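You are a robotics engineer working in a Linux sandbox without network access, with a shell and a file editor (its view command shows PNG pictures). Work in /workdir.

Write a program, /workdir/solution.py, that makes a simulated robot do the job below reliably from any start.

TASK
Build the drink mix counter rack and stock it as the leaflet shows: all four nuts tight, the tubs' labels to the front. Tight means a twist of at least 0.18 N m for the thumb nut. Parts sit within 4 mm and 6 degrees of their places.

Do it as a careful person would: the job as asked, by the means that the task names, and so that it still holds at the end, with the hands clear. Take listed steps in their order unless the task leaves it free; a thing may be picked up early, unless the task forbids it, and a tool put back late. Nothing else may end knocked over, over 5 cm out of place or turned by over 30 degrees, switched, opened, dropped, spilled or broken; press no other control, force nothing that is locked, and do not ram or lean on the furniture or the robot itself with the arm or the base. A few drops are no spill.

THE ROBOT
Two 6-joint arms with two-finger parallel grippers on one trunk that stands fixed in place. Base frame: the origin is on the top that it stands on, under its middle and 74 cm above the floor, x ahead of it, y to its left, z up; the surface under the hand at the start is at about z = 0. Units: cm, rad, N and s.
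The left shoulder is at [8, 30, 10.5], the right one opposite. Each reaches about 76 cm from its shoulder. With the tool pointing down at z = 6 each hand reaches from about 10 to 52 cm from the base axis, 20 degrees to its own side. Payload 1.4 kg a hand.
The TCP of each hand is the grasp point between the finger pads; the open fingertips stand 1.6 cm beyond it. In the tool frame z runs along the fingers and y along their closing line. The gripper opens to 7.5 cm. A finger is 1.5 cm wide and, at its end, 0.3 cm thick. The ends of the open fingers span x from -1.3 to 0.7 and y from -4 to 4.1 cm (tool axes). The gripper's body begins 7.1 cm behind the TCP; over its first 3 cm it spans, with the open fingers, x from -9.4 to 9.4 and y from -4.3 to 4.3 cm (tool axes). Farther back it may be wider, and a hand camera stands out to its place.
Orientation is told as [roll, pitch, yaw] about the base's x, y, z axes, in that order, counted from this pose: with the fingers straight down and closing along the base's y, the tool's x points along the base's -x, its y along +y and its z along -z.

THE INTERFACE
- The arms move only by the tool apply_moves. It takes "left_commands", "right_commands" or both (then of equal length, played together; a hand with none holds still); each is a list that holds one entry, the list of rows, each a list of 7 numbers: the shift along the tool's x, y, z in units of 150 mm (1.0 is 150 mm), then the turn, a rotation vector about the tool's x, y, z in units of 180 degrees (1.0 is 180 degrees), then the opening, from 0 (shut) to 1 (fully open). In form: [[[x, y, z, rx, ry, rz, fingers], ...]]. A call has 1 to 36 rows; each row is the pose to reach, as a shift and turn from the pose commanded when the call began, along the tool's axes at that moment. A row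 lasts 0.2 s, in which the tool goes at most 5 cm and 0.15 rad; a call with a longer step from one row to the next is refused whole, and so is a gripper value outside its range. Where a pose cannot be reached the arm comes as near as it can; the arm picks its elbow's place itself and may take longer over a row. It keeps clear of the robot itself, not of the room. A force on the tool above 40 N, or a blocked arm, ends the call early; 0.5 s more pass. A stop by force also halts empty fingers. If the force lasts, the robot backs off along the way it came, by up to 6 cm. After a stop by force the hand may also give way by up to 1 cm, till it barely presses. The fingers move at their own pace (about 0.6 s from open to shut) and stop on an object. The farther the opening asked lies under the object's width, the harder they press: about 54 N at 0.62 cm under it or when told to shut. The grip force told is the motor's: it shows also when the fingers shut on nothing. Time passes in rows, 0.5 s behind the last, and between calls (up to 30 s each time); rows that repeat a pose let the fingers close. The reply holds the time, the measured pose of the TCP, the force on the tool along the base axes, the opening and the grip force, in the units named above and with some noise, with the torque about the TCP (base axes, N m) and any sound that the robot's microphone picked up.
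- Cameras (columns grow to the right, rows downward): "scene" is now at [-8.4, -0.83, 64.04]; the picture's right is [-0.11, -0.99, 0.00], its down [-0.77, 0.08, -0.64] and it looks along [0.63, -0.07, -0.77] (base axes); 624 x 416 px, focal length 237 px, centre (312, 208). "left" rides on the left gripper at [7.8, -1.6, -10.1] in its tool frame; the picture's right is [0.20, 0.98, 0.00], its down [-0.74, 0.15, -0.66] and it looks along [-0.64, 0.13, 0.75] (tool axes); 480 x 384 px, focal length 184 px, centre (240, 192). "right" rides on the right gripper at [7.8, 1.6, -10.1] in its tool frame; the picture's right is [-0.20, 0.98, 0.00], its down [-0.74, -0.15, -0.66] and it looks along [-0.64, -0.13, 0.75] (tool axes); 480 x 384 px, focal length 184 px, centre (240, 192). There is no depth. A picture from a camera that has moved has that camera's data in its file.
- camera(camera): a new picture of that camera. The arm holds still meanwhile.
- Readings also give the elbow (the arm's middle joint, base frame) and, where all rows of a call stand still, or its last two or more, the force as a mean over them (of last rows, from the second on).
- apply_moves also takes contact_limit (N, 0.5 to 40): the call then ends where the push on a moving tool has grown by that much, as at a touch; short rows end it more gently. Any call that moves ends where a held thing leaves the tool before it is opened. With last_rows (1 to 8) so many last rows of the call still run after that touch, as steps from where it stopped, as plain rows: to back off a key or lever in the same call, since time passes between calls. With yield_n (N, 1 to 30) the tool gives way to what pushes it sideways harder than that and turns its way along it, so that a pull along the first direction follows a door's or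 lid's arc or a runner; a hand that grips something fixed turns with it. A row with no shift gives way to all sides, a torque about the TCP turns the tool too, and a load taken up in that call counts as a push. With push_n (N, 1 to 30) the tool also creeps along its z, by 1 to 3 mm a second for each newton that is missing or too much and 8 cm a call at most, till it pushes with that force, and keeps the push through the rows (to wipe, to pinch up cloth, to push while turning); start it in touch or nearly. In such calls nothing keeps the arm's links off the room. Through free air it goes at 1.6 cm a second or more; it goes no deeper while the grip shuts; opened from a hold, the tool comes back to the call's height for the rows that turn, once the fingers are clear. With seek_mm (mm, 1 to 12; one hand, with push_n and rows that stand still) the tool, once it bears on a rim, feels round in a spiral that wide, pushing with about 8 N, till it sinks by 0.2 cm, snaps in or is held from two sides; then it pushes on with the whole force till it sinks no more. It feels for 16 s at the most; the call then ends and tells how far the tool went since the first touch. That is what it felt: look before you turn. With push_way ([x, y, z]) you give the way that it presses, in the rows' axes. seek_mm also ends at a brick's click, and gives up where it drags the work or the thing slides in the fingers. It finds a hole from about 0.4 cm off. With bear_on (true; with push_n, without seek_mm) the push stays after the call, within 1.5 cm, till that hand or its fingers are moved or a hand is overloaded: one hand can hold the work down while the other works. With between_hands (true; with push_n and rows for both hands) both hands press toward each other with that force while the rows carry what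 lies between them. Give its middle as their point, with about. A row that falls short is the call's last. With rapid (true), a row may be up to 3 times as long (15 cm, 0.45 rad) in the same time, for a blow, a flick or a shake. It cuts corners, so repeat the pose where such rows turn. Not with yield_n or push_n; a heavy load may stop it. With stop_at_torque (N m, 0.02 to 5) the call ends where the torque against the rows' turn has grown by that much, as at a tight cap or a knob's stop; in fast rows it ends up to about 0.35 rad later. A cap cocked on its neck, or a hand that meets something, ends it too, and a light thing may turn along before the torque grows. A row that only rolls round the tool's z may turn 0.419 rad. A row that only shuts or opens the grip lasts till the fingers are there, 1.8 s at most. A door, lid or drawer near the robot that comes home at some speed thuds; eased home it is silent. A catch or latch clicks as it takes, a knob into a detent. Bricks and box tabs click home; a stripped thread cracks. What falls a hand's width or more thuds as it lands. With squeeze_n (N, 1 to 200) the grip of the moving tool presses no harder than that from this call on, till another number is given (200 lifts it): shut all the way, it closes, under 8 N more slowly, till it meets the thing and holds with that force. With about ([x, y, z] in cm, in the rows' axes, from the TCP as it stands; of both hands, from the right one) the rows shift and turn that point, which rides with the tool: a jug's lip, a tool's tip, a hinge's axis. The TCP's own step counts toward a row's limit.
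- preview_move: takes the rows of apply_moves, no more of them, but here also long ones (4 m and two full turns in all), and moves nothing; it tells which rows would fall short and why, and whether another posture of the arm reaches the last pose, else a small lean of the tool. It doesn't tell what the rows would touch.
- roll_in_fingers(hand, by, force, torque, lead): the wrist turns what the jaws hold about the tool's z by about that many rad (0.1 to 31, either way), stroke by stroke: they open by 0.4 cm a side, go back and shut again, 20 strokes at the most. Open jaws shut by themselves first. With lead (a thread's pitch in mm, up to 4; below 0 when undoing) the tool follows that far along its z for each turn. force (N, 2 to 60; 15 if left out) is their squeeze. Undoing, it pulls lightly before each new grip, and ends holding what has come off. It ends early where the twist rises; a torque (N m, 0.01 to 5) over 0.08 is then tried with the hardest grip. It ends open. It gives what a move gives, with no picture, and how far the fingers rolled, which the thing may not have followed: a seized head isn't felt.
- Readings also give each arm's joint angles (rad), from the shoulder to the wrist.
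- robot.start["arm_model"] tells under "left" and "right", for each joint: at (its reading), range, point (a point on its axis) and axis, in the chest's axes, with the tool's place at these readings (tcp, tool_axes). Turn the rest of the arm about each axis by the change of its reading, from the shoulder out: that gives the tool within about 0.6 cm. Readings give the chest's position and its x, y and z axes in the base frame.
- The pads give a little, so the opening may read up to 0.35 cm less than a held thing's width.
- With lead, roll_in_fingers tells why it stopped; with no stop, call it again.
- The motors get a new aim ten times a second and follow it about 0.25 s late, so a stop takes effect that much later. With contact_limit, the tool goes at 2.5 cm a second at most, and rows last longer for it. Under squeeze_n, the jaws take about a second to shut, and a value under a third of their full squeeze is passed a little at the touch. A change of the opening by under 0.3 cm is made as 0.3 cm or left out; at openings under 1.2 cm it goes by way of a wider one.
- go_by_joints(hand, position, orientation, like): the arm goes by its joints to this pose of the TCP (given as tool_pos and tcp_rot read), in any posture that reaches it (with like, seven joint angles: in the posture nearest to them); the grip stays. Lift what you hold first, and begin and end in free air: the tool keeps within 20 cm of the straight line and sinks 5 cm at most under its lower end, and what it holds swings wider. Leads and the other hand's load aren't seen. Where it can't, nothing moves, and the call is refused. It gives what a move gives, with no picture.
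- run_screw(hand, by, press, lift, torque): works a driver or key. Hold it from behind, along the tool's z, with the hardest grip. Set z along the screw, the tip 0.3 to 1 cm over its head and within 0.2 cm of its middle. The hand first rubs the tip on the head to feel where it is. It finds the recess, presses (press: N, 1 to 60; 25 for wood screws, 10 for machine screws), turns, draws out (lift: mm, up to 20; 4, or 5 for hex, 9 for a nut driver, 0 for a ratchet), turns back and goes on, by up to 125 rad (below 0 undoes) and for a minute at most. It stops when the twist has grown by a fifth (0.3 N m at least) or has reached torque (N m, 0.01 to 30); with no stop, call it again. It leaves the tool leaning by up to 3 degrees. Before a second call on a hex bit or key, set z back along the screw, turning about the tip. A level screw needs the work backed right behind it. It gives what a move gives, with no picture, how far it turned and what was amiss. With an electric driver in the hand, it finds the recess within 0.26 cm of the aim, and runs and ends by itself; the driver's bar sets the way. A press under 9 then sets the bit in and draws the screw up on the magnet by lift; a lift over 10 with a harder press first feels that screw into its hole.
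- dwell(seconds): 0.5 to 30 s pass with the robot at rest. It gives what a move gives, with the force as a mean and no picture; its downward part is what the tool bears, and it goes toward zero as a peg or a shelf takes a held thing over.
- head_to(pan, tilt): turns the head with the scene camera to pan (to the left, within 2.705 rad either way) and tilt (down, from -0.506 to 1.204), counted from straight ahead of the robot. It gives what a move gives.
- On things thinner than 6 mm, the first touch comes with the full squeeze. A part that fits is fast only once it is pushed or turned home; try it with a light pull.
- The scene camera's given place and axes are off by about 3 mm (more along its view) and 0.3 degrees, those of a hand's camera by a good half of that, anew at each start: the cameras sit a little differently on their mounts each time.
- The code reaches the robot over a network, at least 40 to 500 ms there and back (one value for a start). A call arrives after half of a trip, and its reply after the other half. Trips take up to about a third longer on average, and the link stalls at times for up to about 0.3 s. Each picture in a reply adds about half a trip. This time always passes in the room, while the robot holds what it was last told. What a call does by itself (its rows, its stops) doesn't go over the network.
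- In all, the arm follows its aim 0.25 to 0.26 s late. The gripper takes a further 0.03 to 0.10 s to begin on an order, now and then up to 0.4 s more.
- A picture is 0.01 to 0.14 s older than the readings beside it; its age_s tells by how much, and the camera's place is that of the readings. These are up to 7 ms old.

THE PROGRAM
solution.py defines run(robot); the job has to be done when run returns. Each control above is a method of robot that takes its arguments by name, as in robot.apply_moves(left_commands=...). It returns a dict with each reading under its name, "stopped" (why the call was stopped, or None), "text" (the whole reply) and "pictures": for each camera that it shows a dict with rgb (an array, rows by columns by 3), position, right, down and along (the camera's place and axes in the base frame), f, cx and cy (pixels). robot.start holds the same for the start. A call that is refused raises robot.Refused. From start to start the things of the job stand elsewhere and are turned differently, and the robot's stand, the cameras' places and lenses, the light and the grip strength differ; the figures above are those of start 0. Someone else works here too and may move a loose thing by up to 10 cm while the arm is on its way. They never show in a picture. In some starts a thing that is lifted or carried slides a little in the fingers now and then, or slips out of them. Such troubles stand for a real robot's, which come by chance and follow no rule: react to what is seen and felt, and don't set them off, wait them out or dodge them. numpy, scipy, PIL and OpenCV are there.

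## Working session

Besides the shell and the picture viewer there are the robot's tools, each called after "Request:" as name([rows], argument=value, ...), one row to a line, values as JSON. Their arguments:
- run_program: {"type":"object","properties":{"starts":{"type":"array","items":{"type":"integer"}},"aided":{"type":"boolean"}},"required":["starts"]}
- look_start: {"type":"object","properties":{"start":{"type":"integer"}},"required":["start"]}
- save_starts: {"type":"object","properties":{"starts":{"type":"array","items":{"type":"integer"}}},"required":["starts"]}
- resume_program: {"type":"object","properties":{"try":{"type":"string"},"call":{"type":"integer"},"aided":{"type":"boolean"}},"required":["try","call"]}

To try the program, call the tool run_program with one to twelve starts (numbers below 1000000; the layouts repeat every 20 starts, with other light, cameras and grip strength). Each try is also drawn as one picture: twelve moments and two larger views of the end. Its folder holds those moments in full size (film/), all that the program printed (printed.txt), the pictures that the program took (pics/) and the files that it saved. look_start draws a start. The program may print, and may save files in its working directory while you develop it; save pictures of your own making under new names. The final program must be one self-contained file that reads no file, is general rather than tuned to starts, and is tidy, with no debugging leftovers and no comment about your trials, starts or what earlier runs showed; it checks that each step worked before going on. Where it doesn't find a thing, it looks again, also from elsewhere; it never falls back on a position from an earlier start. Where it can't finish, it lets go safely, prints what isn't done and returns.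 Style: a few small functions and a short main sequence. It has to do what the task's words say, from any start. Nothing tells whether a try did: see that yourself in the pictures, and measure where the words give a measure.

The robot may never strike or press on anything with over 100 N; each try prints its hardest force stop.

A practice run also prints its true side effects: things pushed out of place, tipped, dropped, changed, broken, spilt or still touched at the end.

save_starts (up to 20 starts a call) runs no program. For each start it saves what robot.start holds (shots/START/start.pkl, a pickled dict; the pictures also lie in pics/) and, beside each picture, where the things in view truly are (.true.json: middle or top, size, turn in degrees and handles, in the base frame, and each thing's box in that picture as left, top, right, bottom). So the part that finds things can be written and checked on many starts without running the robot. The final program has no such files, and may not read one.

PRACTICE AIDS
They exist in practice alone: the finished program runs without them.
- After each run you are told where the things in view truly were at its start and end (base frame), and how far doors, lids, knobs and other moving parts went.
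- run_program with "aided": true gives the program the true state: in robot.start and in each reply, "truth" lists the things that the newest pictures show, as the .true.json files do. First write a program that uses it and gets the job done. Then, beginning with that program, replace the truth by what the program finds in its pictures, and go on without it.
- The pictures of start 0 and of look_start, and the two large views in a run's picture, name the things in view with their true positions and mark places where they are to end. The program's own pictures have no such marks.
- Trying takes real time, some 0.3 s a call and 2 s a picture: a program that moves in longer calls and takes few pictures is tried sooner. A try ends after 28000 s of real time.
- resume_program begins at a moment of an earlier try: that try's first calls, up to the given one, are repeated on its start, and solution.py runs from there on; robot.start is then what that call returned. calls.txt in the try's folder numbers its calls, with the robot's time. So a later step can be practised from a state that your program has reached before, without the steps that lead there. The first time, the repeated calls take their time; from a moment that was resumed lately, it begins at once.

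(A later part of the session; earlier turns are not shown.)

```bash
cd /workdir && cat src/i_nuts.py src/h_build.py; cat dev/x11.py dev/x10.py
```

```text
# ---------------------------------------------------------------- the nuts

ON_STUD = spread((0.05, 0.05, 0.2), (1, 1, 0.1))
LOOSE_GAP, THREAD, TWIST = GRIPS["nut"].most + 0.8, 0.1, 0.36


def set_nut(world, side, level):
    """Puts a nut over the stud, and returns it."""
    def way(height, yaw):
        return shift(*stud(world, side, level)[:3, 3]) @ planar(0, 0, yaw, STUD + height)

    _, nut, arm, _, goal = pick(world, world.loose("nut"), [(way(-0.8, yaw * DEG), 0) for yaw in ALL_ROUND])
    way = functools.partial(way, yaw=yaw_of(goal))
    carry_over(world, arm, nut, lambda: way(0), 0)
    enter(world, arm, nut, way, (0, 0, 0), 0.9, 0.55)
    leave(world, arm, nut, way(-0.75), ON_STUD)
    return nut


def nut_tool(foot, pitch, yaw, tips=0.65):
    """The tool round the stud with this foot, its tips that high above the shelf."""
    return touching(foot + [0, 0, SHELF_FLOOR + tips], 0, yaw / DEG, pitch / DEG)


def free_turn(world, arm, nut, foot, pitch):
    """The widest range of yaws in which the hand can work the nut on the stud with this foot. At the range's high end
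    there is room to come and go."""
    def free(tips):
        Q, room = arm.solve([nut_tool(foot, pitch, yaw, tips) for yaw in yaws])
        all_but_frames = [t for t in world.things if t.kind != "frame"]
        return ((room > 0.02) & (world.clearance(arm, Q, LOOSE_GAP, [nut], bare=True) > 0.25 - daring)
                & (world.gaps(arm.balls(Q, LOOSE_GAP)[:, 3:], all_but_frames) > 0.9 - daring))

    yaws, daring = arm.bearing(foot) + np.arange(-120, 121, 5) * DEG, min(0.5, 0.1 * world.troubles)
    down, up = free(0.65), free(2.2)
    runs = [(low, high) for high in np.flatnonzero(up) for low in range(high) if down[low:high + 1].all()]
    return yaws[list(max(runs, key=lambda run: run[1] - run[0], default=(0, 0)))]


PITCHES = np.array([0, -6, -12, 6]) * DEG


def plan_strokes(world, nut, foot):
    """The arm, the hand's pitch, and the low and high yaw for working the nut. The hand is upright if it can be."""
    plans = []
    for pitch in PITCHES:
        plans += [(arm, pitch, *free_turn(world, arm, nut, foot, pitch)) for arm in world.arms]
        arm, pitch, low, high = max(plans, key=lambda plan: plan[3] - plan[2])
        if high - low > 38 * DEG:
            break
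    log("   plan turn", arm.side, round(pitch / DEG), round((high - low) / DEG))
    if high - low < (28 - 3 * world.troubles) * DEG:
        raise Trouble("neither hand can turn a nut")
    return arm, pitch, low, high


def stroke(arm, tool, high, low, pace):
    """Grips the nut and turns it from the high yaw to the low one, pressing lightly, then opens and goes back.
    Returns how far it turned, and whether the twist ended it."""
    arm.opening = 0
    stopped = arm.follow([arm.q, *arm.line(tool(low, 0.45), 1, pace)], False, rapid=pace > 0.14, stop_at_torque=TWIST)
    gap, yaw = arm.gap, yaw_of(arm.pose() @ DOWN)
    miss = norm((arm.pose() - tool(yaw))[:2, 3])
    log("   stroke", round(wrap(high - yaw) / DEG), stopped and stopped[:60], gap, round(miss, 2), arm.reply[arm.side + "_torque"])
    if abs(gap - GRIPS["nut"].most) > 0.4 or miss > 0.9:
        raise Trouble("the fingers lost a nut while turning it")
    arm.opening = LOOSE_GAP
    arm.follow([arm.q, *arm.line(tool(high), 1, 0.27)], rapid=True)
    return wrap(high - yaw), "torque" in (stopped or "")


def fit_nut(world, side, level):
    """Runs a nut down its stud, till it sits on the shelf and twice withstands the twist."""
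    def foot():
        return stud(world, side, level)[:3, 3]

    def tool(yaw, tips=0.65):
        return nut_tool(foot(), pitch, yaw, tips)

    def height():
        nut.loosen(spread((0.02, 0.02, 0.15), 0.1))
        if not shows(world, arm, nut):
            raise Trouble("a nut does not show on its stud")
        log("   height", round(nut.place()[2] - foot()[2] - SHELF_FLOOR, 2))
        return nut.place()[2] - foot()[2] - SHELF_FLOOR

    nut = world.at("nut", stud(world, side, level))
    if not nut or not nut.placed:
        nut = set_nut(world, side, level)
    elif world.troubles:
        nut.loosen(ON_STUD)
        inspect(world, nut)
    arm, pitch, low, high = plan_strokes(world, nut, foot())
    world.work_with(arm).grip(LOOSE_GAP)
    reach(world, arm, *[tool(high, tips) for tips in (3, 2.3)])
    height()
    arm.settle(tool(high, 2.3), 0.2)
    arm.advance(tool(high))
    turns, firm = 0, 0
    while firm < 2:
        above, until = height(), turns + 1.4
        while turns < until and firm < 2:
            arm.settle(tool(high), 0.35)
            near = above - (turns + 1.4 - until) * THREAD < 0.12
            went, twisted = stroke(arm, tool, high, low, 0.1 if near or firm else 0.27)
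            turns += max(went / (2 * np.pi), 0.05)
            firm = firm + 1 if twisted and went < 0.8 else int(twisted)
        if turns > 11:
            raise Trouble("a nut does not come tight")
    if height() > 0.15:
        raise Trouble("a nut jams above the shelf")
    back_off(world, arm)


# ---------------------------------------------------------------- fitting the parts

def offset(thing, goal):
    """How the part lies against the goal, as a twist in the goal's axes."""
    return to_twist(inv(goal) @ thing.pose())


def about(point, motion):
    return shift(*point) @ motion @ shift(*-np.array(point))


def watch(world, arm, points, facing):
    """Brings the other hand's camera to where it sees these points of the work."""
    go_and_see(world, world.other(arm), points, 19, 3, facing)


def follow_load(world, arm, thing):
    """Makes sure that the held part shows, if need be to the other hand."""
    if not check_load(world, arm, thing):
        go_and_see(world, world.other(arm), top_of(thing), 20, 3)
        if not check_load(world, arm, thing):
            raise Trouble(f"the {thing} does not show in the fingers")


def enter(world, arm, thing, way, corner, depth, enough=0.3):
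    """Lowers the held part till that corner of it is deep enough in its fit; way(height) gives its pose with the
    corner that high above the rim. Where it lands on the rim, it is lifted and aimed anew, later a little aside."""
    def tool(height):
        return shift(*aside) @ way(height) @ inv(thing.mean)

    def miss():
        return carry(thing.pose(), corner) - carry(way(0), corner)

    for k in range(10):
        aside = carry(turn(z=2.4 * k), (0.16 * (k > 2), 0, 0))
        arm.slide(tool(0.6))
        follow_load(world, arm, thing)
        arm.settle(tool(0.35), 0.1)
        log("   hover", miss(), offset(thing, way(0)) / spread(1, 1))
        arm.advance(tool(-depth))
        follow_load(world, arm, thing)
        log("   down ", miss(), offset(thing, way(0)) / spread(1, 1))
        if miss()[2] < -enough:
            return
        arm.advance(way(0.5) @ inv(way(0)) @ arm.pose())
    raise Trouble(f"the {thing} does not go in")


def leave(world, arm, thing, seat, play):
    """Lets go of a part of the rack, and looks whether it stays in its seat."""
    base, other = world.the("base"), world.other(arm)
    let_go(world, arm, thing, base, play)
    spin = turn(z=offset(thing, seat)[5] * thing.shape.round)
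    thing.seat, thing.clues = inv(base.pose()) @ seat, 0.15 * thing.clues
    thing.put(base, thing.seat @ spin, play * 2)
    seen = any([shows(world, eye, thing) for eye in ([arm] if other.is_parked() else [other, arm])])
    log("   end  ", offset(thing, seat) / spread(1, 1), seen, label_doubt(thing))
    if not seen or not sits(world, thing) or thing.kind == "tub" and label_doubt(thing) > 4:
        inspect(world, thing)
        log("   end  ", offset(thing, seat) / spread(1, 1), seen, label_doubt(thing))
    thing.placed = sits(world, thing)
    if not thing.placed:
        raise Trouble(f"the {thing} does not sit right")


def sits(world, thing, slack=1.0):
    miss = offset(thing, world.the("base").pose() @ thing.seat) / slack
    aside, above = {"nut": (0.5, 0.7), "tub": (0.27, 0.3)}.get(thing.kind, (0.5, 0.3))
    return norm(miss[:2]) < aside and abs(miss[2]) < above and norm(miss[3:5 if thing.kind == "nut" else 6]) < 4 * DEG


def inspect(world, thing):
    """Looks at a part of the rack from the front, to make sure that it is there."""
    for arm in sorted(world.arms, key=lambda arm: norm(arm.pivots[0, :2] - thing.place()[:2])):
        go_and_see(world, world.work_with(arm), top_of(thing), 18, 3, [0, 0, 0.6] - world.the("base").pose()[:3, 1])
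        if shows(world, arm, thing):
            return
    thing.missing, thing.placed = True, False
    raise Trouble(f"the {thing} is not at its place")


IN_CHANNEL = spread((0.08, 0.1, 0.03), (0.15, 0.6, 0.4))


def fit_frame(world, side):
    base, depth, corner = world.the("base"), CHANNEL_TOP - PLATE, (0, 8.5, 0)

    def goal(y=0.0, z=0.0, tilt=0.0):
        return base.pose() @ channel(side) @ shift(0, y, z) @ about(corner, turn(x=-tilt * DEG))

    _, frame, arm, _, _ = pick(world, world.loose("frame")[:1], [(goal(-0.8, 0.5, 4.5), 0)])
    carry_over(world, arm, frame, lambda: goal(-0.8, depth, 4.5), 0)
    watch(world, arm, carry(goal(), grid([0], (-8, -4, 0, 4, 8), (2, 5))), -side * base.pose()[:3, 0])
    enter(world, arm, frame, lambda height: goal(-0.8, depth + height, 4.5), corner, 1.0)
    for y, z, tilt in ((0.6, 0.7, 4.5), (0.5, 0.2, 0), (0, -0.6, 0)):
        arm.advance(goal(y, z, tilt) @ inv(frame.mean))
        check_load(world, arm, frame)
        log("   step ", offset(frame, goal()) / spread(1, 1))
    leave(world, arm, frame, goal(), IN_CHANNEL)


def frame_at(world, side):
    """The frame that stands on this side of the base."""
    return max((t for t in world.all("frame") if t.placed), key=lambda t: side * t.mean[0, 3])


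def stud(world, side, level):
    """The pose of a stud's foot."""
    return frame_at(world, side).pose() @ shift(0, *STEPS[level])


def across(left, right):
    """The level pose half way between two places, with its x toward the second."""
    return planar(*(left + right)[:2] / 2, np.arctan2(*(right - left)[1::-1]), (left + right)[2] / 2)


def slanting(side, first, second, inward=0.0):
    """A pose across the rack, raised by `first` over the frame on that side and by `second` over the other."""
    return shift(-side * inward, 0, (first + second) / 2) @ turn(y=side * (second - first) / (2 * SPAN))


def take_across(world, kind, home):
    """Takes a part that goes across the rack either way round. Returns the arm, the part, the rack's side on which
    the hand's camera will be, and the part's turn."""
    plan = pick(world, world.loose(kind), [(home, 0), (home @ turn(z=np.pi), 0.8 * (kind == "sign"))])
    flip = inv(home) @ plan.goal
    return plan.arm, plan.thing, np.sign((flip @ plan.grasp)[0, 0]), flip


ON_STUDS = spread((0.08, 0.08, 0.03), (0.3, 0.15, 0.4))


def fit_shelf(world, level):
    def home():
        return across(*[stud(world, side, level)[:3, 3] for side in (-1, 1)])

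    arm, shelf, side, flip = take_across(world, "shelf", home())

    def goal(first, second):
        return home() @ slanting(side, first, second) @ flip

    carry_over(world, arm, shelf, lambda: goal(STUD, STUD + 1.2), 0)
    far_end = grid(-side * np.array([4, 8, 10.7, 12.5]), (-2.8, 0, 2.8), [STUD + 1])
    watch(world, arm, carry(home(), far_end), -home()[:3, 1])
    holes = carry(flip, [(side * SPAN, 0, 0), (-side * SPAN, 0, 0)])
    for frame in world.all("frame"):
        frame.play = spread((0.08, 0.1, 0.03), (0.15, 1.5, 0.4))
    enter(world, arm, shelf, lambda height: goal(STUD + height, STUD + height + 1.2), holes[0], 0.8)
    enter(world, arm, shelf, lambda height: goal(STUD - 0.9, STUD + height), holes[1], 0.9)
    arm.advance(goal(-0.4, -0.4) @ inv(shelf.mean))
    check_load(world, arm, shelf)
    log("   in   ", offset(shelf, goal(0, 0)) / spread(1, 1))
    leave(world, arm, shelf, goal(0, 0), ON_STUDS)


IN_SLOTS = spread((0.12, 0.06, 0.04), (0.8, 0.15, 0.2))


def fit_sign(world):
    def home():
        return across(*[carry(frame_at(world, side).pose(), (0, SLOT_Y, SLOT_BOTTOM - NOTCH)) for side in (-1, 1)])

    depth = POST_TOP - SLOT_BOTTOM
    arm, sign, side, flip = take_across(world, "sign", home() @ shift(z=depth))

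    def goal(first, second, inward=0.0):
        return home() @ about((0, 0, NOTCH), slanting(side, first, second, inward)) @ flip

    carry_over(world, arm, sign, lambda: goal(depth, depth + 2.6, 0.6), 0)
    far_end = grid(-side * np.array([4, 8, 10.7, 12.5]), [0], (3, 5, 8))
    watch(world, arm, carry(home(), far_end), -home()[:3, 1] - side * home()[:3, 0])
    ears = carry(flip, [(side * SPAN, 0, NOTCH), (-side * SPAN, 0, NOTCH)])
    enter(world, arm, sign, lambda height: goal(depth + height, depth + height + 2.6, 0.6), ears[0], 0.9)
    arm.advance(goal(1.6, depth + 1.7, -0.35) @ inv(sign.mean))
    enter(world, arm, sign, lambda height: goal(1.6, depth + height, -0.35), ears[1], 1.0)
    for outward in (0.6, 0.9, 1.2):
        for waypoint in ((1.6, 1.7, 0.5), (0.1, 1.7, 0.5), (0, 1.7, -outward), (-0.4, -0.5, -outward)):
            arm.advance(goal(*waypoint) @ inv(sign.mean))
            check_load(world, arm, sign)
            log("   step ", offset(sign, goal(*waypoint)) / spread(1, 1))
        if offset(sign, goal(0, 0))[2] < 0.35:
            break
    leave(world, arm, sign, goal(0, 0), IN_SLOTS)


# no nuts, tubs recorded; starts of 1000 and more have parts dropped on purpose
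START = int(os.path.basename(os.getcwd()).split("start")[1]) if "start" in os.path.basename(os.getcwd()) else 0
DROPS = {1: dict(tub=3), 2: dict(nut=3), 3: dict(shelf=2, frame=1)}.get(START // 1000, {})
RIG = np.random.default_rng(START)
for _k in list(JOB):
    if JOB[_k][0].__name__ == "fit_nut":
        if "nut" in DROPS: JOB[_k] = [set_nut, *JOB[_k][1:]]
        else: del JOB[_k]
    elif START // 1000 in (2, 3) and JOB[_k][0].__name__ in ("stock", "check_rack", "fit_sign"): del JOB[_k]
_attempt2 = attempt
def attempt(world, step, *a):
    STATE["t0"] = STATE["t"]
    return _attempt2(world, step, *a)
_find_again = find_again
def find_again(world, thing):
    if STATE["t"] - STATE["t0"] > 700: raise Trouble("too long")
    _find_again(world, thing)
_stock = stock
def stock(world, *a):
    pass
    return _stock(world, *a)
for _v in JOB.values():
    if _v[0].__name__ == "stock": _v[0] = stock

def true_tub(arm):
    """The tub next to the hand against the nearest pocket, truly."""
    TL = truth_list(STATE["truth"] or [])
    tubs = [x for x in TL if x[0] == "tub" and norm(carry(x[2], (0, 0, 5)) - arm.pose()[:3, 3]) < 8]
    shelves = [x[2] for x in TL if x[0] == "shelf"]
    if not tubs or not shelves: return ""
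    t = min(tubs, key=lambda x: norm(carry(x[2], (0, 0, 5)) - arm.pose()[:3, 3]))
    d = min((t[2][:3, 3] - carry(S, (k * POCKET, 0, SHELF_FLOOR)) for S in shelves for k in (-1, 0, 1)), key=norm)
    return f"TRUE {d} yaw {t[3]['yaw']} tilt {t[3].get('tilt')}"

_back_off = back_off
def back_off(world, arm):
    log("   opened", true_tub(arm), arm.gap)
    _back_off(world, arm)
    log("   backed", true_tub(arm))
_let_go = let_go
def let_go(world, arm, thing, *a):
    log("   holding", true_tub(arm), "hand yaw", round(yaw_of(arm.pose() @ DOWN) / DEG), "pitch", round(lean_of(arm.pose() @ DOWN) / DEG))
    _let_go(world, arm, thing, *a)

_carry = carry_over
def carry_over(world, arm, thing, *a):
    if DROPS.get(thing.kind, 0) > 0 and RIG.random() < 0.5:
        STATE["drop"] = thing.kind
    try: _carry(world, arm, thing, *a)
    finally: STATE["drop"] = None
_travel = Arm.travel
def travel(self, corners, speed):
    if not STATE.get("drop"): return _travel(self, corners, speed)
    follow, paths = Arm.follow, []
    Arm.follow = lambda s, path, *a, **k: paths.append(path)
    _travel(self, corners, speed); Arm.follow = follow
    path = paths[0]; k = int(RIG.integers(1, max(2, len(path) - 2))); DROPS[STATE["drop"]] -= 1
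    first = max(0, k - 12)
    if first and (r := self.follow(path[:first])): return r
    rows = self.rows(np.array([self.q + self.lead, *path[first:k + 3]]))
    for row in rows[k - first + 1:]: row[6] = min(1, (self.gap + 1) / FULL_GAP)
    rows += [rows[-1]] * 2 + [[*rows[-1][:6], 0]] * 5
    self.read(self.robot.apply_moves(**{self.side + "_commands": [rows]}, rapid=True)); self.lead = np.zeros(6)
    self.send([self.q] * 2)
    log("DROPPED", STATE["drop"], f"{k}/{len(path)}", self.pose()[:3, 3], self.gap)
    return "the held thing left the tool (on purpose)"
Arm.travel = travel


_World_init = World.__init__
def _init(self, robot):
    _World_init(self, Spy(robot))
World.__init__ = _init
_attempt = attempt
def attempt(world, step, *a):
    log("STEP", step.__name__, *a)
    r = _attempt(world, step, *a)
    name = step.__name__ + "".join(map(str, a))
    if r: checkpoint(world, "fail")
    elif name in ("look_around", "set_base", "fit_shelfupper", "fit_nut-1upper", "fit_sign", "check_rack"): checkpoint(world, step.__name__)
    return r
```

```bash
cd /workdir && awk '/\[547 /,/\[661 /' runs/052_start2120/dev.txt | cut -c1-200 | grep -v "^\[[0-9]* [0-9]*s\]  *see\|saw" | head -90
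```

```text
[547 1046s]   o181 right d0.06,0.22 fit 987/987 nut:53:0.92 nut[ 7.21 -0.03  6.6 ] y9 t0.4/0 base[-0.22 -0.2   0.05] y0 t0.1/0
[547 1046s]    end   [-0.04  0.04 -0.08 -0.34 -0.23  0.26] True 180
[547 1046s] STEP set_nut -1 upper
[547 1046s] set_nut -1 upper
[548 1046s]    plan inf staging 6.04 ('right', array([ 26.  , -32.28,   1.6 ]), 104)
[548 1046s] move_on_table nut@[ 23.96 -20.11   1.49] right
[548 1046s] close_in right nut@[ 23.96 -20.11   1.49]
[551 1060s]   o182 right d0.06,0.16 fit 179/196 nut:53:0.83 nut[-0.15 -0.16 -0.56] y64 t180.0/179 base[-0.21 -0.2   0.05] y0 t0.1/0
[553 1062s]   o183 right d0.02,0.07 fit 159/159 nut:51:0.80 nut[-0.13 -0.17 -0.56] y64 t180.0/179 base[-0.21 -0.2   0.05] y0 t0.1/0
[558 1068s]   o184 right d0.02,0.07 fit 189/189 nut:32:0.66 nut[-0.13 -0.23  0.15] y69 t179.8/180 base[-0.21 -0.2   0.05] y0 t0.1/0
[558 1068s] carry_over right nut@[ 23.88 -20.13   4.1 ]
[560 1075s]   o185 right d0.03,0.17 fit 855/882 nut:33:0.85 nut[-0.08 -0.34  0.13] y32 t104.2/105 base[-0.21 -0.2   0.05] y0 t0.1/0
[562 1078s]    holding  hand yaw 60 pitch 46
[562 1078s] let_go right nut@[ 26.23 -32.19   1.59]
[563 1079s]    opened  3.23
[564 1081s]    backed 
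[564 1081s] search_near True
[566 1084s]   o186 right d0.01,0.17 fit 264/409 base:85:0.27 nut:60:0.18 
[566 1084s] search nut@[ 26.24 -32.19   1.58]
[566 1084s]   -> True
[566 1084s] search_near True
[568 1089s]   o187 right d0.02,0.09 fit 619/861 holder:204:0.42 
[568 1089s] search nut@[ 26.02 -32.43   1.21]
[568 1089s]   -> True
[568 1089s]    plan 2.35 ('right', 60)
[568 1089s] close_in right nut@[ 26.08 -32.35   1.18]
[571 1096s]   o188 right d0.01,0.13 fit 154/188 nut:52:0.88 nut[-0.1  -0.21  0.01] y-2 t91.5/90 base[-0.21 -0.2   0.06] y0 t0.1/0
[573 1098s]   o189 right d0.00,0.02 fit 94/94 nut:35:0.97 nut[-0.11 -0.2   0.01] y-1 t91.4/90 base[-0.21 -0.2   0.06] y0 t0.1/0
[577 1103s]   o190 right d0.01,0.09 fit 76/76 nut:26:0.88 nut[-0.04 -0.24  0.06] y1 t90.3/91 base[-0.21 -0.2   0.06] y0 t0.1/0
[577 1103s] carry_over right nut@[ 26.07 -32.49   3.36] 0
[580 1115s]   o191 right d0.04,0.10 fit 172/248 frame:76:0.11 nut:34:0.79 nut[-0.06 -0.14  0.09] y-70 t0.6/1 base[-0.21 -0.2   0.06] y0 t0.1/0
[580 1115s] enter right nut@[21.54 10.45 15.14]
[582 1116s]   o192 right d0.06,0.18 fit 254/254 nut:34:0.74 nut[-0.12 -0.02  0.03] y-70 t0.1/2 base[-0.21 -0.2   0.06] y0 t0.1/0
[585 1119s]    hover [-0.06  0.03  0.4 ] [-0.07 -0.    0.4   0.02  0.17  0.03]
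[587 1121s]   o193 right d0.04,0.09 fit 382/382 nut:30:0.70 nut[-0.12  0.05  1.15] y-70 t5.6/4 base[-0.21 -0.2   0.06] y0 t0.1/0
[587 1121s]    down  [0.2  0.38 0.95] [-0.01  0.43  0.95  5.63 -0.16  0.19]
[590 1124s]   o194 right d0.02,0.02 fit 302/302 nut:31:0.74 nut[-0.04  0.17  1.08] y-70 t1.2/1 base[-0.21 -0.2   0.06] y0 t0.1/0
[593 1127s]    hover [0.03 0.18 0.84] [-0.07  0.17  0.84  0.85  0.16 -0.08]
[595 1129s]   o195 right d0.12,0.26 fit 378/378 nut:31:0.84 nut[0.02 0.15 1.12] y-70 t1.7/0 base[-0.21 -0.2   0.06] y0 t0.1/0
[595 1129s]    down  [0.22 0.43 0.32] [-0.03  0.48  0.32  1.73 -0.21  0.24]
[598 1131s]   o196 right d0.03,0.05 fit 320/320 nut:29:0.69 nut[0.02 0.1  1.12] y-70 t0.4/0 base[-0.21 -0.2   0.06] y0 t0.1/0
[601 1134s]    hover [0.07 0.09 0.27] [ 0.01  0.11  0.27  0.23 -0.01 -0.3 ]
[603 1135s]   o197 right d0.09,0.23 fit 373/373 nut:29:0.72 nut[-0.    0.1   1.01] y-70 t1.3/1 base[-0.22 -0.2   0.06] y0 t0.1/0
[603 1135s]    down  [ 0.18 -0.01  0.31] [ 0.17  0.08  0.31  1.28  0.37 -0.2 ]
[606 1138s]   o198 right d0.04,0.13 fit 293/330 nut:29:0.86 nut[-0.09  0.1   1.03] y-70 t0.8/2 base[-0.21 -0.2   0.06] y0 t0.1/0
[609 1140s]    hover [ 0.14 -0.13  0.29] [ 0.19 -0.05  0.29 -0.55 -0.05 -0.26]
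[611 1142s]   o199 right d0.10,0.21 fit 219/367 shelf:59:0.54 frame:89:0.26 nut:30:0.83 nut[-0.04  0.15  1.1 ] y-70 t1.6/0 base[-0.22 -0.2   0.06] y0 t0.1/0
[611 1142s]    down  [0.16 0.43 0.3 ] [-0.07  0.45  0.3   1.52 -0.51  0.84]
[614 1144s]   o200 right d0.05,0.11 fit 338/338 nut:30:0.73 nut[-0.07  0.11  1.08] y-70 t1.1/1 base[-0.22 -0.2   0.06] y0 t0.1/0
[617 1147s]    hover [ 0.02 -0.1   0.35] [ 0.07 -0.07  0.35  0.15 -0.41 -0.18]
[619 1149s]   o201 right d0.12,0.26 fit 249/400 shelf:61:0.43 frame:90:0.23 nut:29:0.69 nut[-0.14  0.14  1.06] y-70 t2.4/1 base[-0.22 -0.2   0.06] y0 t0.1/0
[619 1149s]    down  [0.06 0.53 0.36] [-0.22  0.49  0.36  2.35  0.24 -0.1 ]
[622 1152s]   o202 right d0.10,0.26 fit 319/319 nut:29:0.72 nut[-0.1   0.17  1.12] y-69 t0.2/2 base[-0.22 -0.2   0.06] y0 t0.1/0
[625 1154s]    hover [ 0.02 -0.06  0.36] [ 0.05 -0.04  0.36 -0.01  0.02  0.28]
[627 1156s]   o203 right d0.11,0.24 fit 218/365 shelf:61:0.51 frame:86:0.22 nut:29:0.79 nut[-0.1   0.12  1.05] y-70 t1.8/2 base[-0.22 -0.2   0.06] y0 t0.1/0
[627 1156s]    down  [0.08 0.51 0.35] [-0.18  0.48  0.35  1.5   1.03  0.37]
[630 1158s]   o204 right d0.04,0.12 fit 318/318 nut:29:0.76 nut[-0.06  0.14  1.14] y-69 t0.5/2 base[-0.22 -0.2   0.06] y0 t0.1/0
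[633 1162s]    hover [0.07 0.25 0.42] [-0.07  0.25  0.42  0.45 -0.12 -0.01]
[635 1163s]   o205 right d0.12,0.27 fit 281/395 frame:90:0.12 nut:30:0.77 nut[-0.13  0.12  1.1 ] y-70 t2.8/2 base[-0.22 -0.2   0.06] y0 t0.1/0
[635 1163s]    down  [0.07 0.93 0.41] [-0.41  0.83  0.41  2.72  0.57  0.27]
[638 1166s]   o206 right d0.11,0.29 fit 334/334 nut:30:0.77 nut[-0.11  0.11  1.12] y-70 t0.2/2 base[-0.22 -0.2   0.06] y0 t0.1/0
[641 1169s]    hover [-0.05 -0.13  0.52] [ 0.02 -0.14  0.52  0.27 -0.17 -0.12]
[643 1170s]   o207 right d0.11,0.24 fit 307/396 frame:89:0.45 nut:29:0.76 nut[-0.09  0.11  1.05] y-69 t2.0/2 base[-0.22 -0.2   0.06] y0 t0.1/0
[643 1170s]    down  [0.1  0.31 0.36] [-0.07  0.31  0.36  2.    0.28 -0.24]
[646 1172s]   o208 right d0.10,0.26 fit 196/317 frame:84:0.36 nut:30:0.77 nut[-0.04  0.22  1.06] y-70 t0.7/3 base[-0.22 -0.2   0.06] y0 t0.1/0
[649 1175s]    hover [0.02 0.15 0.33] [-0.06  0.14  0.33  0.15  0.32  0.41]
[651 1177s]   o209 right d0.09,0.19 fit 271/384 frame:88:0.17 nut:29:0.72 nut[-0.11  0.09  1.1 ] y-70 t2.4/2 base[-0.22 -0.2   0.06] y0 t0.1/0
[651 1177s]    down  [0.08 0.78 0.41] [-0.32  0.72  0.41  2.38  0.51  0.38]
[654 1180s]   o210 right d0.07,0.21 fit 291/328 nut:30:0.70 nut[-0.13  0.16  1.16] y-70 t0.9/2 base[-0.22 -0.2   0.06] y0 t0.1/0
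[657 1183s]    hover [-0.05  0.03  0.39] [-0.06  0.    0.39  0.1  -0.24 -0.07]
[659 1184s]   o211 right d0.13,0.27 fit 307/395 frame:88:0.18 nut:30:0.77 nut[-0.1   0.09  1.09] y-70 t2.4/2 base[-0.21 -0.2   0.06] y0 t0.1/0
[659 1184s]    down  [0.1  0.69 0.39] [-0.26  0.64  0.39  2.33  0.51 -0.11]
[660 1186s] TROUBLE set_nut the nut does not go in 
[660 1186s] recover
[661 1187s] put_away nut@[20.18 10.71 15.35]
```

```bash
cd /workdir && awk '/\[364 /,0' runs/052_start2127/dev.txt | cut -c1-170 | grep -n "TROUBLE\|plan\|make_room\|move_on\|find_again\|STEP\|found\|search\|end  " | head -90
```

```text
1:[364 690s] find_again nut@[20.09 -1.64 15.33]
4:[364 690s] search_near True
6:[366 696s] search nut@[20.08 -1.64 15.32]
8:[366 696s] search_near True
10:[368 700s] search nut@[15.78 -2.39  5.21]
12:[368 700s] search_near True
14:[370 707s] search nut@[14.71 -4.95  2.34]
16:[370 707s] search_near True
18:[372 710s] search nut@[14.71 -4.95  2.34]
20:[372 710s] search_near True
22:[374 714s] search nut@[20.09 -1.64 15.33]
24:[374 714s] search_near True
26:[376 718s] search nut@[15.62 -2.55  5.06]
28:[376 718s] search_near True
30:[381 740s] search nut@[16.35  0.23  8.3 ]
32:[381 740s] search_near True
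34:[383 744s] search nut@[16.35  0.23  8.3 ]
37:[384 744s]    plan inf staging 4.82 ('right', array([ 26.  , -24.15,   0.46]), 41)
38:[384 744s] move_on_table nut@[15.77 -2.15  6.4 ] right
41:[390 797s] search nut@[15.77 -2.15  6.4 ] 13 True
44:[390 797s] TROUBLE set_nut the nut has been moved 
49:[391 800s]    plan 1.47 ('right', 10)
53:[400 812s] TROUBLE set_nut the fingers do not get round the nut 
58:[401 814s]    plan 1.15 ('left', 0)
65:[415 851s] search nut@[19.81 13.63  1.51] 13 True
108:[495 919s] TROUBLE set_nut the nut does not go in 
111:[496 921s] move_on_table nut@[16.32  8.74  8.76] left
121:[503 933s] search_near True
123:[506 941s] search nut@[24.08 17.36 -0.04]
125:[506 941s] search_near True
127:[508 946s] search nut@[25.49 17.76  1.72]
129:[508 946s] search_near True
131:[510 951s] search nut@[25.49 17.76  1.72]
133:[510 951s] find_again nut@[25.49 17.76  1.72]
136:[510 951s] search_near True
138:[512 954s] search nut@[25.49 17.76  1.72]
140:[512 954s] search_near True
142:[514 958s] search nut@[24.18 22.21  0.52]
144:[514 958s] search_near True
146:[516 962s] search nut@[26.09 22.17  2.49]
149:[516 962s]    plan 5.93 staging 6.44 ('left', array([26.  , 33.85,  0.46]), 41)
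150:[516 962s]    plan 5.93 ('left', 60)
153:[519 982s] search nut@[15.34 10.28  5.53] 13 True
156:[519 982s] search nut@[24.14 20.35  1.24] 13 True
158:[519 982s] TROUBLE set_nut the nut has been moved 
163:[522 987s]    plan 2.81 ('right', 50)
166:[528 1010s] search nut@[25.29 22.09  1.25] 13 True
169:[530 1013s] search nut@[24.06 22.41  1.51] 13 True
176:[540 1024s] search nut@[24.05 22.4   1.51] 13 True
190:[552 1038s]    end   [-0.03  0.01  0.05  0.3   0.19 -0.7 ] True 180
191:[552 1038s] STEP set_nut 1 upper
193:[552 1038s]    plan inf staging 5.21 ('left', array([26.  , 21.85,  1.27]), 90)
194:[552 1038s] move_on_table nut@[24.06 22.36  1.55] left
197:[558 1084s] search nut@[24.06 22.36  1.55] 13 True
200:[558 1084s] TROUBLE set_nut the nut has been moved 
203:[558 1084s]    plan inf staging 10.9 ('left', array([26.  , 21.85,  1.5 ]), 180)
204:[558 1084s] move_on_table nut@[15.43 10.87  1.52] left
207:[562 1118s] search nut@[15.43 10.87  1.52] 13 True
209:[562 1118s] search nut@[19.36 15.4   1.36] 13 True
211:[562 1118s] find_again nut@[15.43 10.87  1.52]
214:[562 1118s] search_near True
216:[565 1129s] search nut@[15.43 10.87  1.52]
218:[565 1129s] search_near True
220:[567 1134s] search nut@[25.16 21.83  1.16]
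222:[567 1134s] search_near True
224:[569 1142s] search nut@[22.6  22.03 -0.04]
226:[569 1142s] search_near True
228:[571 1145s] search nut@[22.6  22.03 -0.04]
230:[571 1145s] TROUBLE set_nut the nut was not at its place 
233:[571 1145s]    plan 2.14 ('left', 30)
236:[575 1157s] TROUBLE set_nut the nut has been moved 
239:[575 1157s]    plan 1.99 ('left', 30)
243:[586 1175s] TROUBLE set_nut the fingers missed the nut 
248:[589 1178s]    plan 1.81 ('left', 30)
251:[593 1190s] search nut@[23.32 20.97  0.84] 13 True
254:[593 1190s] TROUBLE set_nut the nut has been moved 
257:[593 1190s]    plan inf staging 10.81 ('right', array([ 38.  , -14.15,   1.5 ]), 180)
258:[593 1190s] move_on_table nut@[19.85 13.46  1.51] right
269:[613 1263s] search_near True
271:[615 1265s] search nut@[ 37.97 -14.16   1.64]
273:[615 1265s] search_near True
275:[617 1272s] search nut@[ 37.97 -14.16   1.49]
277:[617 1272s]    plan inf staging 6.93 ('right', array([ 36.  , -22.15,   1.6 ]), 104)
278:[617 1272s] move_on_table nut@[ 37.98 -14.15   1.49] right
289:[634 1313s] search_near True
291:[636 1316s] search nut@[ 35.88 -22.11   1.32]
293:[636 1316s] search_near True
295:[638 1321s] search nut@[ 35.64 -22.52   1.31]
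297:[638 1321s]    plan 3.23 staging 4.88 ('right', array([ 36.  , -22.15,   0.46]), 42)
298:[638 1321s]    plan 3.23 ('right', 60)
```

```bash
cd /workdir && python3 tools/mont.py view/m.png 2 1.3 runs/052_start2120/o192.jpg runs/052_start2120/o193.jpg runs/052_start2120/o194.jpg runs/052_start2120/o195.jpg; cat src/b_belief.py | sed -n 1,381p
```

```text
# ---------------------------------------------------------------- what is known, and how well

class Belief:
    """The filter's covariance. Each member keeps its own mean, and has `slots`, `mean` and `nudge`."""

    def __init__(self):
        self.cov = np.zeros((0, 0))
        self.members = []

    def join(self, member, sigma):
        first = len(self.cov)
        self.cov = np.pad(self.cov, (0, len(sigma)))
        self.members.append(member)
        slots = np.arange(first, len(self.cov))
        self.loosen(slots, sigma)
        return slots

    def loosen(self, slots, sigma, keep=1.0):
        self.cov[slots] *= np.reshape(keep, (-1, 1))
        self.cov[:, slots] *= keep
        self.cov[slots, slots] += np.square(sigma)

    def means(self):
        return [member.mean for member in self.members]

    def set_means(self, means, change=None):
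        for member, mean in zip(self.members, means):
            member.mean = mean
            if change is not None:
                member.nudge(change[member.slots])

    def measure(self, H, surprise, sigma):
        gain = self.cov @ H.T @ np.linalg.inv(H @ self.cov @ H.T + np.diag(np.square(sigma)))
        self.set_means(self.means(), gain @ surprise)
        self.shrink(gain @ H @ self.cov)

    def shrink(self, amount):
        self.cov -= (amount + amount.T) / 2


class Thing:
    """A part, whose pose is kept in its parent's frame: the table's (None), a hand's or another part's."""

    def __init__(self, belief, kind, local, play, parent=None, flavour=None):
        self.belief, self.kind, self.flavour, self.parent = belief, kind, flavour, parent
        self.shape, self.mean, self.play = SHAPES[kind], local, play
        self.slots = belief.join(self, play)
        self.placed, self.missing, self.confirmed = False, True, False
        self.clues, self.seat, self.ruled_out = 0.0, None, []

    def __str__(self):
        return f"{self.flavour} {self.kind}" if self.flavour else self.kind

    @property
    def lost(self):
        return self.missing or isinstance(self.parent, Thing) and self.parent.lost

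    def nudge(self, change):
        if change.any():
            self.mean = self.mean @ from_twist(change)

    def pose(self):
        return self.parent.pose() @ self.mean if self.parent else self.mean

    def place(self):
        return self.pose()[:3, 3]

    def jacobian(self):
        J = self.parent.jacobian() if self.parent else np.zeros((6, len(self.belief.cov)))
        J[:, self.slots] += adjoint(self.pose())
        return J

    def relative_jacobian(self, other):
        """How this part's twist against another member, in its own axes, hangs on the filter's state."""
        return adjoint(inv(self.pose())) @ (self.jacobian() - (other.jacobian() if other else 0))

    def doubt(self):
        """How unsure its place in its parent is, in cm."""
        variances = np.diag(self.belief.cov)[self.slots]
        return np.sqrt(variances[:3].sum() + variances[3:].sum() * self.shape.radius ** 2 * (not self.shape.round))

    def rides_on(self, other):
        return self is other or isinstance(self.parent, Thing) and self.parent.rides_on(other) or self.parent is other

    def attach(self, parent):
        change = np.eye(len(self.belief.cov))
        change[self.slots] = self.relative_jacobian(parent)
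        self.belief.cov = change @ self.belief.cov @ change.T
        self.mean = inv(parent.pose()) @ self.pose() if parent else self.pose()
        self.parent = parent

    def clasp(self, arm, grasp, play):
        """The fingers have shut on it, which centres it between them and squares its flat faces."""
        self.attach(arm)
        self.play = play
        self.loosen(play)
        H = np.zeros((6, len(self.belief.cov)))
        H[:, self.slots] = adjoint(inv(grasp))
        rows = [1] if self.shape.round else [1, 3, 5]
        self.belief.measure(H[rows], -to_twist(self.mean @ grasp)[rows], spread(0.05, 0.5)[rows])

    def loosen(self, sigma):
        """It may have moved: about its own origin, or if it is held, about the fingers' pads with z upright."""
        root = np.diag(sigma)
        if isinstance(self.parent, Arm):
            up = self.parent.pose()[2]
            root = adjoint(inv(self.mean) @ turn(y=np.arctan2(up[0], up[2]))) @ root
        self.belief.cov[np.ix_(self.slots, self.slots)] += root @ root.T

    def put(self, parent, local, sigma):
        """Forgets where it was."""
        self.parent, self.mean = parent, local
        self.belief.loosen(self.slots, sigma, keep=0.0)

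    def pin(self, local, sigma):
        """Tells the filter where it must lie; a sigma may be huge where nothing is known."""
        H = np.zeros((6, len(self.belief.cov)))
        H[:, self.slots] = np.eye(6)
        self.belief.measure(H, to_twist(inv(self.mean) @ local), sigma)

    def rest_on(self, floor):
        """Tells the filter that its lowest edge lies on a floor of that height; a frame may lean on something."""
        points = carry(self.pose(), self.shape.middles)
        lowest = points[points[:, 2].argmin()]
        H = np.r_[0, 0, 1, lowest[1], -lowest[0], 0] @ self.jacobian()
        self.belief.measure(H[None], [floor - lowest[2]], [0.1 if self.shape.round else 1.0])


class Head:
    """The scene camera, a little off its given pose."""
    side = "scene"

    def __init__(self, belief):
        self.belief, self.mean, self.given = belief, np.zeros(6), np.eye(4)
        self.slots = belief.join(self, spread((0.3, 0.3, 0.5), 0.3))

    def nudge(self, change):
        self.mean = self.mean + change

    def view(self, picture):
        self.given = given_pose(picture)
        return View(picture, self)

    def camera_pose(self):
        return self.given @ from_twist(self.mean)

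    def camera_jacobian(self):
        J = np.zeros((6, len(self.belief.cov)))
        J[:, self.slots] = adjoint(self.camera_pose())
        return J


# ---------------------------------------------------------------- pictures

FITS = 0.55


def given_pose(picture):
    axes = Rotation.from_matrix(np.array([picture["right"], picture["down"], picture["along"]]).T)
    return pose(axes.as_matrix(), picture["position"])


class Lens:
    def __init__(self, picture):
        self.focal = picture["f"]
        self.centre = np.array([picture["cx"], picture["cy"]]) - 0.5
        self.height, self.width = picture["rgb"].shape[:2]

    def project(self, points):
        return points[..., :2] / np.maximum(points[..., 2:], 0.5) * self.focal + self.centre

    def rays(self, pixels):
        pixels = np.atleast_2d(pixels)
        return np.c_[(pixels - self.centre) / self.focal, np.ones(len(pixels))]

    def index(self, pixels):
        whole = np.rint(pixels).astype(int)
        return np.clip(whole[..., 1], 0, self.height - 1), np.clip(whole[..., 0], 0, self.width - 1)

    def open_part(self, hulls=(), brush=7):
        """A mask of the picture without its border and without the hulls (points in the camera's frame)."""
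        mask = np.zeros((self.height, self.width), np.uint8)
        for hull in hulls:
            cv2.fillConvexPoly(mask, cv2.convexHull(np.rint(self.project(hull)).astype(np.int32)), 1)
        mask = cv2.dilate(mask, np.ones((brush, brush)))
        mask[:3] = mask[-3:] = mask[:, :3] = mask[:, -3:] = 1
        return mask == 0


class View(Lens):
    """A picture, ready for looking up edges."""
    BINS = 12

    def __init__(self, picture, owner, hulls=()):
        super().__init__(picture)
        self.owner, self.free, self.rgb = owner, self.open_part(hulls), picture["rgb"]
        self.smooth = cv2.GaussianBlur(self.rgb.astype(np.float32), (0, 0), 0.6)
        gain = 19 / (cv2.GaussianBlur(self.smooth.mean(2), (0, 0), 4)[..., None] + 50)
        self.slope_x, self.slope_y = cv2.Sobel(self.smooth, -1, 1, 0) * gain, cv2.Sobel(self.smooth, -1, 0, 1) * gain
        self.washed_out = cv2.erode(self.smooth.mean(2), np.ones((3, 3))) > 238
        self.edge_maps = None

    def edge_distance(self, pixels, tangents):
        """How far each pixel lies from an edge that runs along its tangent."""
        if self.edge_maps is None:
            x, y = self.slope_x, self.slope_y
            xx, xy, yy = (cv2.GaussianBlur((a * b).mean(2), (0, 0), 0.7) for a, b in ((x, x), (x, y), (y, y)))
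            angle, size = np.arctan2(2 * xy, xx - yy) / 2, 10 * np.sqrt(np.hypot(xx - yy, 2 * xy))
            edges = cv2.Canny((size * np.cos(angle)).astype(np.int16), (size * np.sin(angle)).astype(np.int16),
                              30, 60, L2gradient=True) > 0
            alike = [edges & self.free & (abs(np.sin(angle - k * np.pi / self.BINS)) < 0.25) for k in range(self.BINS)]
            self.edge_maps = np.array([cv2.distanceTransform(np.uint8(~e), cv2.DIST_L2, 3) for e in alike])
        bins = np.rint(np.arctan2(tangents[..., 0], -tangents[..., 1]) * self.BINS / np.pi).astype(int) % self.BINS
        return self.edge_maps[(bins, *self.index(pixels))]

    def mismatch(self, pixels, tangents, cap):
        """From 0 to 1: how badly each set of edge pieces (the last axis) fits the picture."""
        cost = np.minimum(self.edge_distance(pixels, tangents) / cap, 1)
        return np.where(self.free[self.index(pixels)], cost, 0.65).mean(-1)

    def nearest_edges(self, pixels, tangents, reach):
        """For each edge piece: its normal, the way along that to an edge of the picture, and a weight."""
        normals = np.c_[-tangents[:, 1], tangents[:, 0]] / norm(tangents, axis=1)[:, None]
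        steps = np.arange(-reach - 0.5, reach + 0.6, 0.5)
        probes = (pixels[:, None, None] + steps[:, None, None] * normals[:, None, None]
                  + np.array([[-0.75], [-0.25], [0.25], [0.75]]) * tangents[:, None, None])
        probes = probes.astype(np.float32).reshape(len(pixels), -1, 2)
        slope = sum(cv2.remap(part, probes, None, cv2.INTER_CUBIC) * normals[:, k, None, None]
                    for k, part in enumerate((self.slope_x, self.slope_y)))
        size = np.sqrt((slope.reshape(len(pixels), -1, 4, 3).mean(2) ** 2).mean(2))
        before, at, after = size[:, :-2], size[:, 1:-1], size[:, 2:]
        merit = (at > before) * (at >= after) * (at > 2.5) * at / (at + 12) * np.exp(-1.5 * (steps[1:-1] / reach) ** 2)
        best = np.arange(len(pixels)), merit.argmax(1)
        found = merit[best] > 0
        bend = np.minimum(before[best] - 2 * at[best] + after[best], -1e-6)
        way = steps[best[1] + 1] + 0.25 * (before[best] - after[best]) / bend
        return normals, way * found, found * at[best] / (at[best] + 8)


def hidden(eye, points, solids, balls):
    """Which points lie behind one of the solids (shape, pose) or balls (x, y, z, radius)."""
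    rays = points - eye
    length = norm(rays, axis=1)
    centres = np.r_[balls[:, :3], np.reshape([carry(T, shape.centre) for shape, T in solids], (-1, 3))] - eye
    radii = np.r_[balls[:, 3], [shape.radius for shape, _ in solids]]
    along = np.clip(rays @ centres.T / length[:, None], 0, length[:, None])
    pierced = (centres ** 2).sum(1) - 2 * along * (rays @ centres.T) / length[:, None] + along ** 2 < radii ** 2
    result = pierced[:, :len(balls)].any(1)
    for (shape, T), near in zip(solids, pierced[:, len(balls):].T):
        near = near & ~result
        if near.any():
            result[near] = shape.hides(carry(inv(T), eye), carry(inv(T), points[near]))
    return result


class Sighting:
    """The edge pieces of one part that a view should show."""

    def __init__(self, view, thing, solids, balls):
        self.view, self.thing = view, thing
        T, eye = thing.pose(), view.owner.camera_pose()[:3, 3]
        self.middles, self.halves = thing.shape.edges(carry(inv(T), eye))
        self.update()
        shown = view.free[view.index(self.pixels)] & (self.points[:, 2] > 3) & (norm(self.tangents, axis=1) > 0.4)
        if shown.any():
            shown[shown] = ~hidden(eye, carry(T, self.middles[shown]), solids, balls)
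        self.middles, self.halves, self.count = self.middles[shown], self.halves[shown], shown.sum()
        self.update()
        self.quality, self.fits = 0.0, False

    def update(self):
        """Projects the pieces, and finds how their pixels go with a twist of the part."""
        M = inv(self.view.owner.camera_pose()) @ self.thing.pose()
        self.points = carry(M, self.middles)
        self.pixels = self.view.project(self.points)
        self.tangents = self.view.project(carry(M, self.middles + self.halves)) - self.pixels
        depth = np.maximum(self.points[:, 2], 0.5)[:, None, None]
        by_shift = (M[:2, :3] - self.points[:, :2, None] / depth * M[2, :3]) * self.view.focal / depth
        self.flow = np.concatenate([by_shift, np.cross(self.middles[:, None], by_shift)], axis=2)

    def by_state(self):
        return adjoint(inv(self.thing.pose())) @ (self.thing.jacobian() - self.view.owner.camera_jacobian())

    def rate(self, hits):
        """The quality is the share of the pieces that lie on an edge. Where the picture is washed out, none can."""
        telling = hits | ~self.view.washed_out[self.view.index(self.pixels)]
        self.quality = hits.sum() / max(telling.sum(), 0.55 * self.count)

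    def plain(self):
        """Whether enough of the part shows, and near enough, to tell where it has gone."""
        return self.count > 0.3 * len(self.thing.shape.middles) and norm(self.points, axis=1).mean() < 45

    def evidence(self):
        """How much strong edge of the picture the part explains, for its size: about 1 if it is right."""
        self.update()
        _, way, weight = self.view.nearest_edges(self.pixels, self.tangents, 1.5)
        lengths = norm(self.tangents, axis=1) * norm(self.points, axis=1) / self.view.focal
        expected = 0.25 * ~self.view.washed_out[self.view.index(self.pixels)]
        return (weight * np.exp(-4 * way ** 2) - expected) @ lengths / self.thing.shape.radius

    def slop(self):
        """The error that all pieces share, however many there are."""
        cm = 0.005 + 0.25 * norm(self.points, axis=1).mean() / self.view.focal
        return spread(cm, cm / self.thing.shape.radius / DEG)

    def doubt(self):
        """The expected error of the projection, in pixels."""
        H = self.by_state()
        return np.sqrt(np.einsum("nij,jk,nik->n", self.flow, H @ self.thing.belief.cov @ H.T, self.flow).mean())


def anneal(cost, samples, sigma, cap, rounds=7, crowd=1500):
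    """Narrows the samples down to the one of least cost(samples, cap); cap is in pixels and shrinks."""
    for k in range(rounds):
        best = samples[np.argsort(cost(samples, max(2.5, cap * 0.72 ** k)))[:crowd // 40]]
        noise = RANDOM.normal(size=(crowd, len(sigma))) * sigma * 0.35 * 0.66 ** k
        samples = np.r_[best, best[RANDOM.integers(len(best), size=crowd)] + noise]
    return best[0]


def coarse_fit(belief, sightings):
    """The likely change of state that lays the sightings best on the picture's edges."""
    view, H = sightings[0].view, np.vstack([s.by_state() for s in sightings])
    values, vectors = np.linalg.eigh(H @ belief.cov @ H.T)
    useful = values > 1e-10
    root = vectors[:, useful] * np.sqrt(values[useful])
    flow = np.concatenate([s.flow @ root[6 * k:6 * k + 6] for k, s in enumerate(sightings)])
    some = RANDOM.permutation(len(flow))[:160]
    pixels, tangents = (np.concatenate([getattr(s, name) for s in sightings])[some] for name in ("pixels", "tangents"))
    left, sizes, right = np.linalg.svd(flow[some].reshape(-1, root.shape[1]), full_matrices=False)
    modes = (left * sizes)[:, :7].T

    def cost(z, cap):
        return view.mismatch(pixels + (z @ modes).reshape(len(z), -1, 2), tangents, cap) + 0.003 * (z ** 2).sum(1)

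    sigma = np.ones(len(modes))
    z = anneal(cost, RANDOM.normal(size=(5000, len(modes))) * 1.3, sigma, min(14, 2 + sizes[0] / np.sqrt(len(some))))
    return belief.cov @ H.T @ (vectors[:, useful] / np.sqrt(values[useful])) @ right[:7].T @ z


def fit(belief, sight, things, needed=FITS):
    """Updates the filter by the edges of these things, if they show where they may be. `sight` makes a Sighting."""
    before, change = belief.means(), np.zeros(len(belief.cov))
    sightings = [s for s in map(sight, things) if s.count >= 10]
    if sightings and np.mean([s.doubt() for s in sightings]) > 1.3:
        change = coarse_fit(belief, sightings)
    for stage, reach in enumerate((3, 3, 2, 2, 1.5, 1.5)):
        belief.set_means(before, change)
        if stage in (0, 3):
            sightings = [s for s in map(sight, things) if s.count >= 10]
        if not sightings:
            break
        for s in sightings:
            s.update()
        H = np.vstack([s.by_state() for s in sightings])
        slop = np.diag(np.concatenate([s.slop() for s in sightings]) ** 2)
        prior, so_far = H @ belief.cov @ H.T + slop, H @ change
        edges = [s.view.nearest_edges(s.pixels, s.tangents, reach) for s in sightings]
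        step = np.zeros(len(H))
        for _ in range(4):
            information, pull = np.zeros_like(prior), np.zeros(len(H))
            for k, (s, (normals, way, weight)) in enumerate(zip(sightings, edges)):
                own, J = slice(6 * k, 6 * k + 6), np.einsum("ni,nij->nj", normals, s.flow)
                miss = way - J @ step[own]
                s.rate((weight > 0) & (abs(miss) < 0.8))
                weight = 1.5 * weight / (1 + (miss / (0.3 * reach)) ** 2) * (stage < 3 or s.quality > 0.9 * needed)
                information[own, own], pull[own] = J.T * weight @ J, J.T * weight @ way
            blend = np.linalg.inv(np.eye(len(H)) + information @ prior)
            force = blend @ (pull + information @ so_far)
            step = prior @ force - so_far
        change = belief.cov @ H.T @ force
    if sum(s.count for s in sightings if s.quality >= needed) > 0.4 * sum(s.count for s in sightings):
        belief.set_means(before, change)
        belief.shrink(belief.cov @ H.T @ blend @ information @ H @ belief.cov)
        for s in sightings:
            s.fits = s.quality >= needed
    else:
        belief.set_means(before)
    return {s.thing: s for s in sightings}
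```

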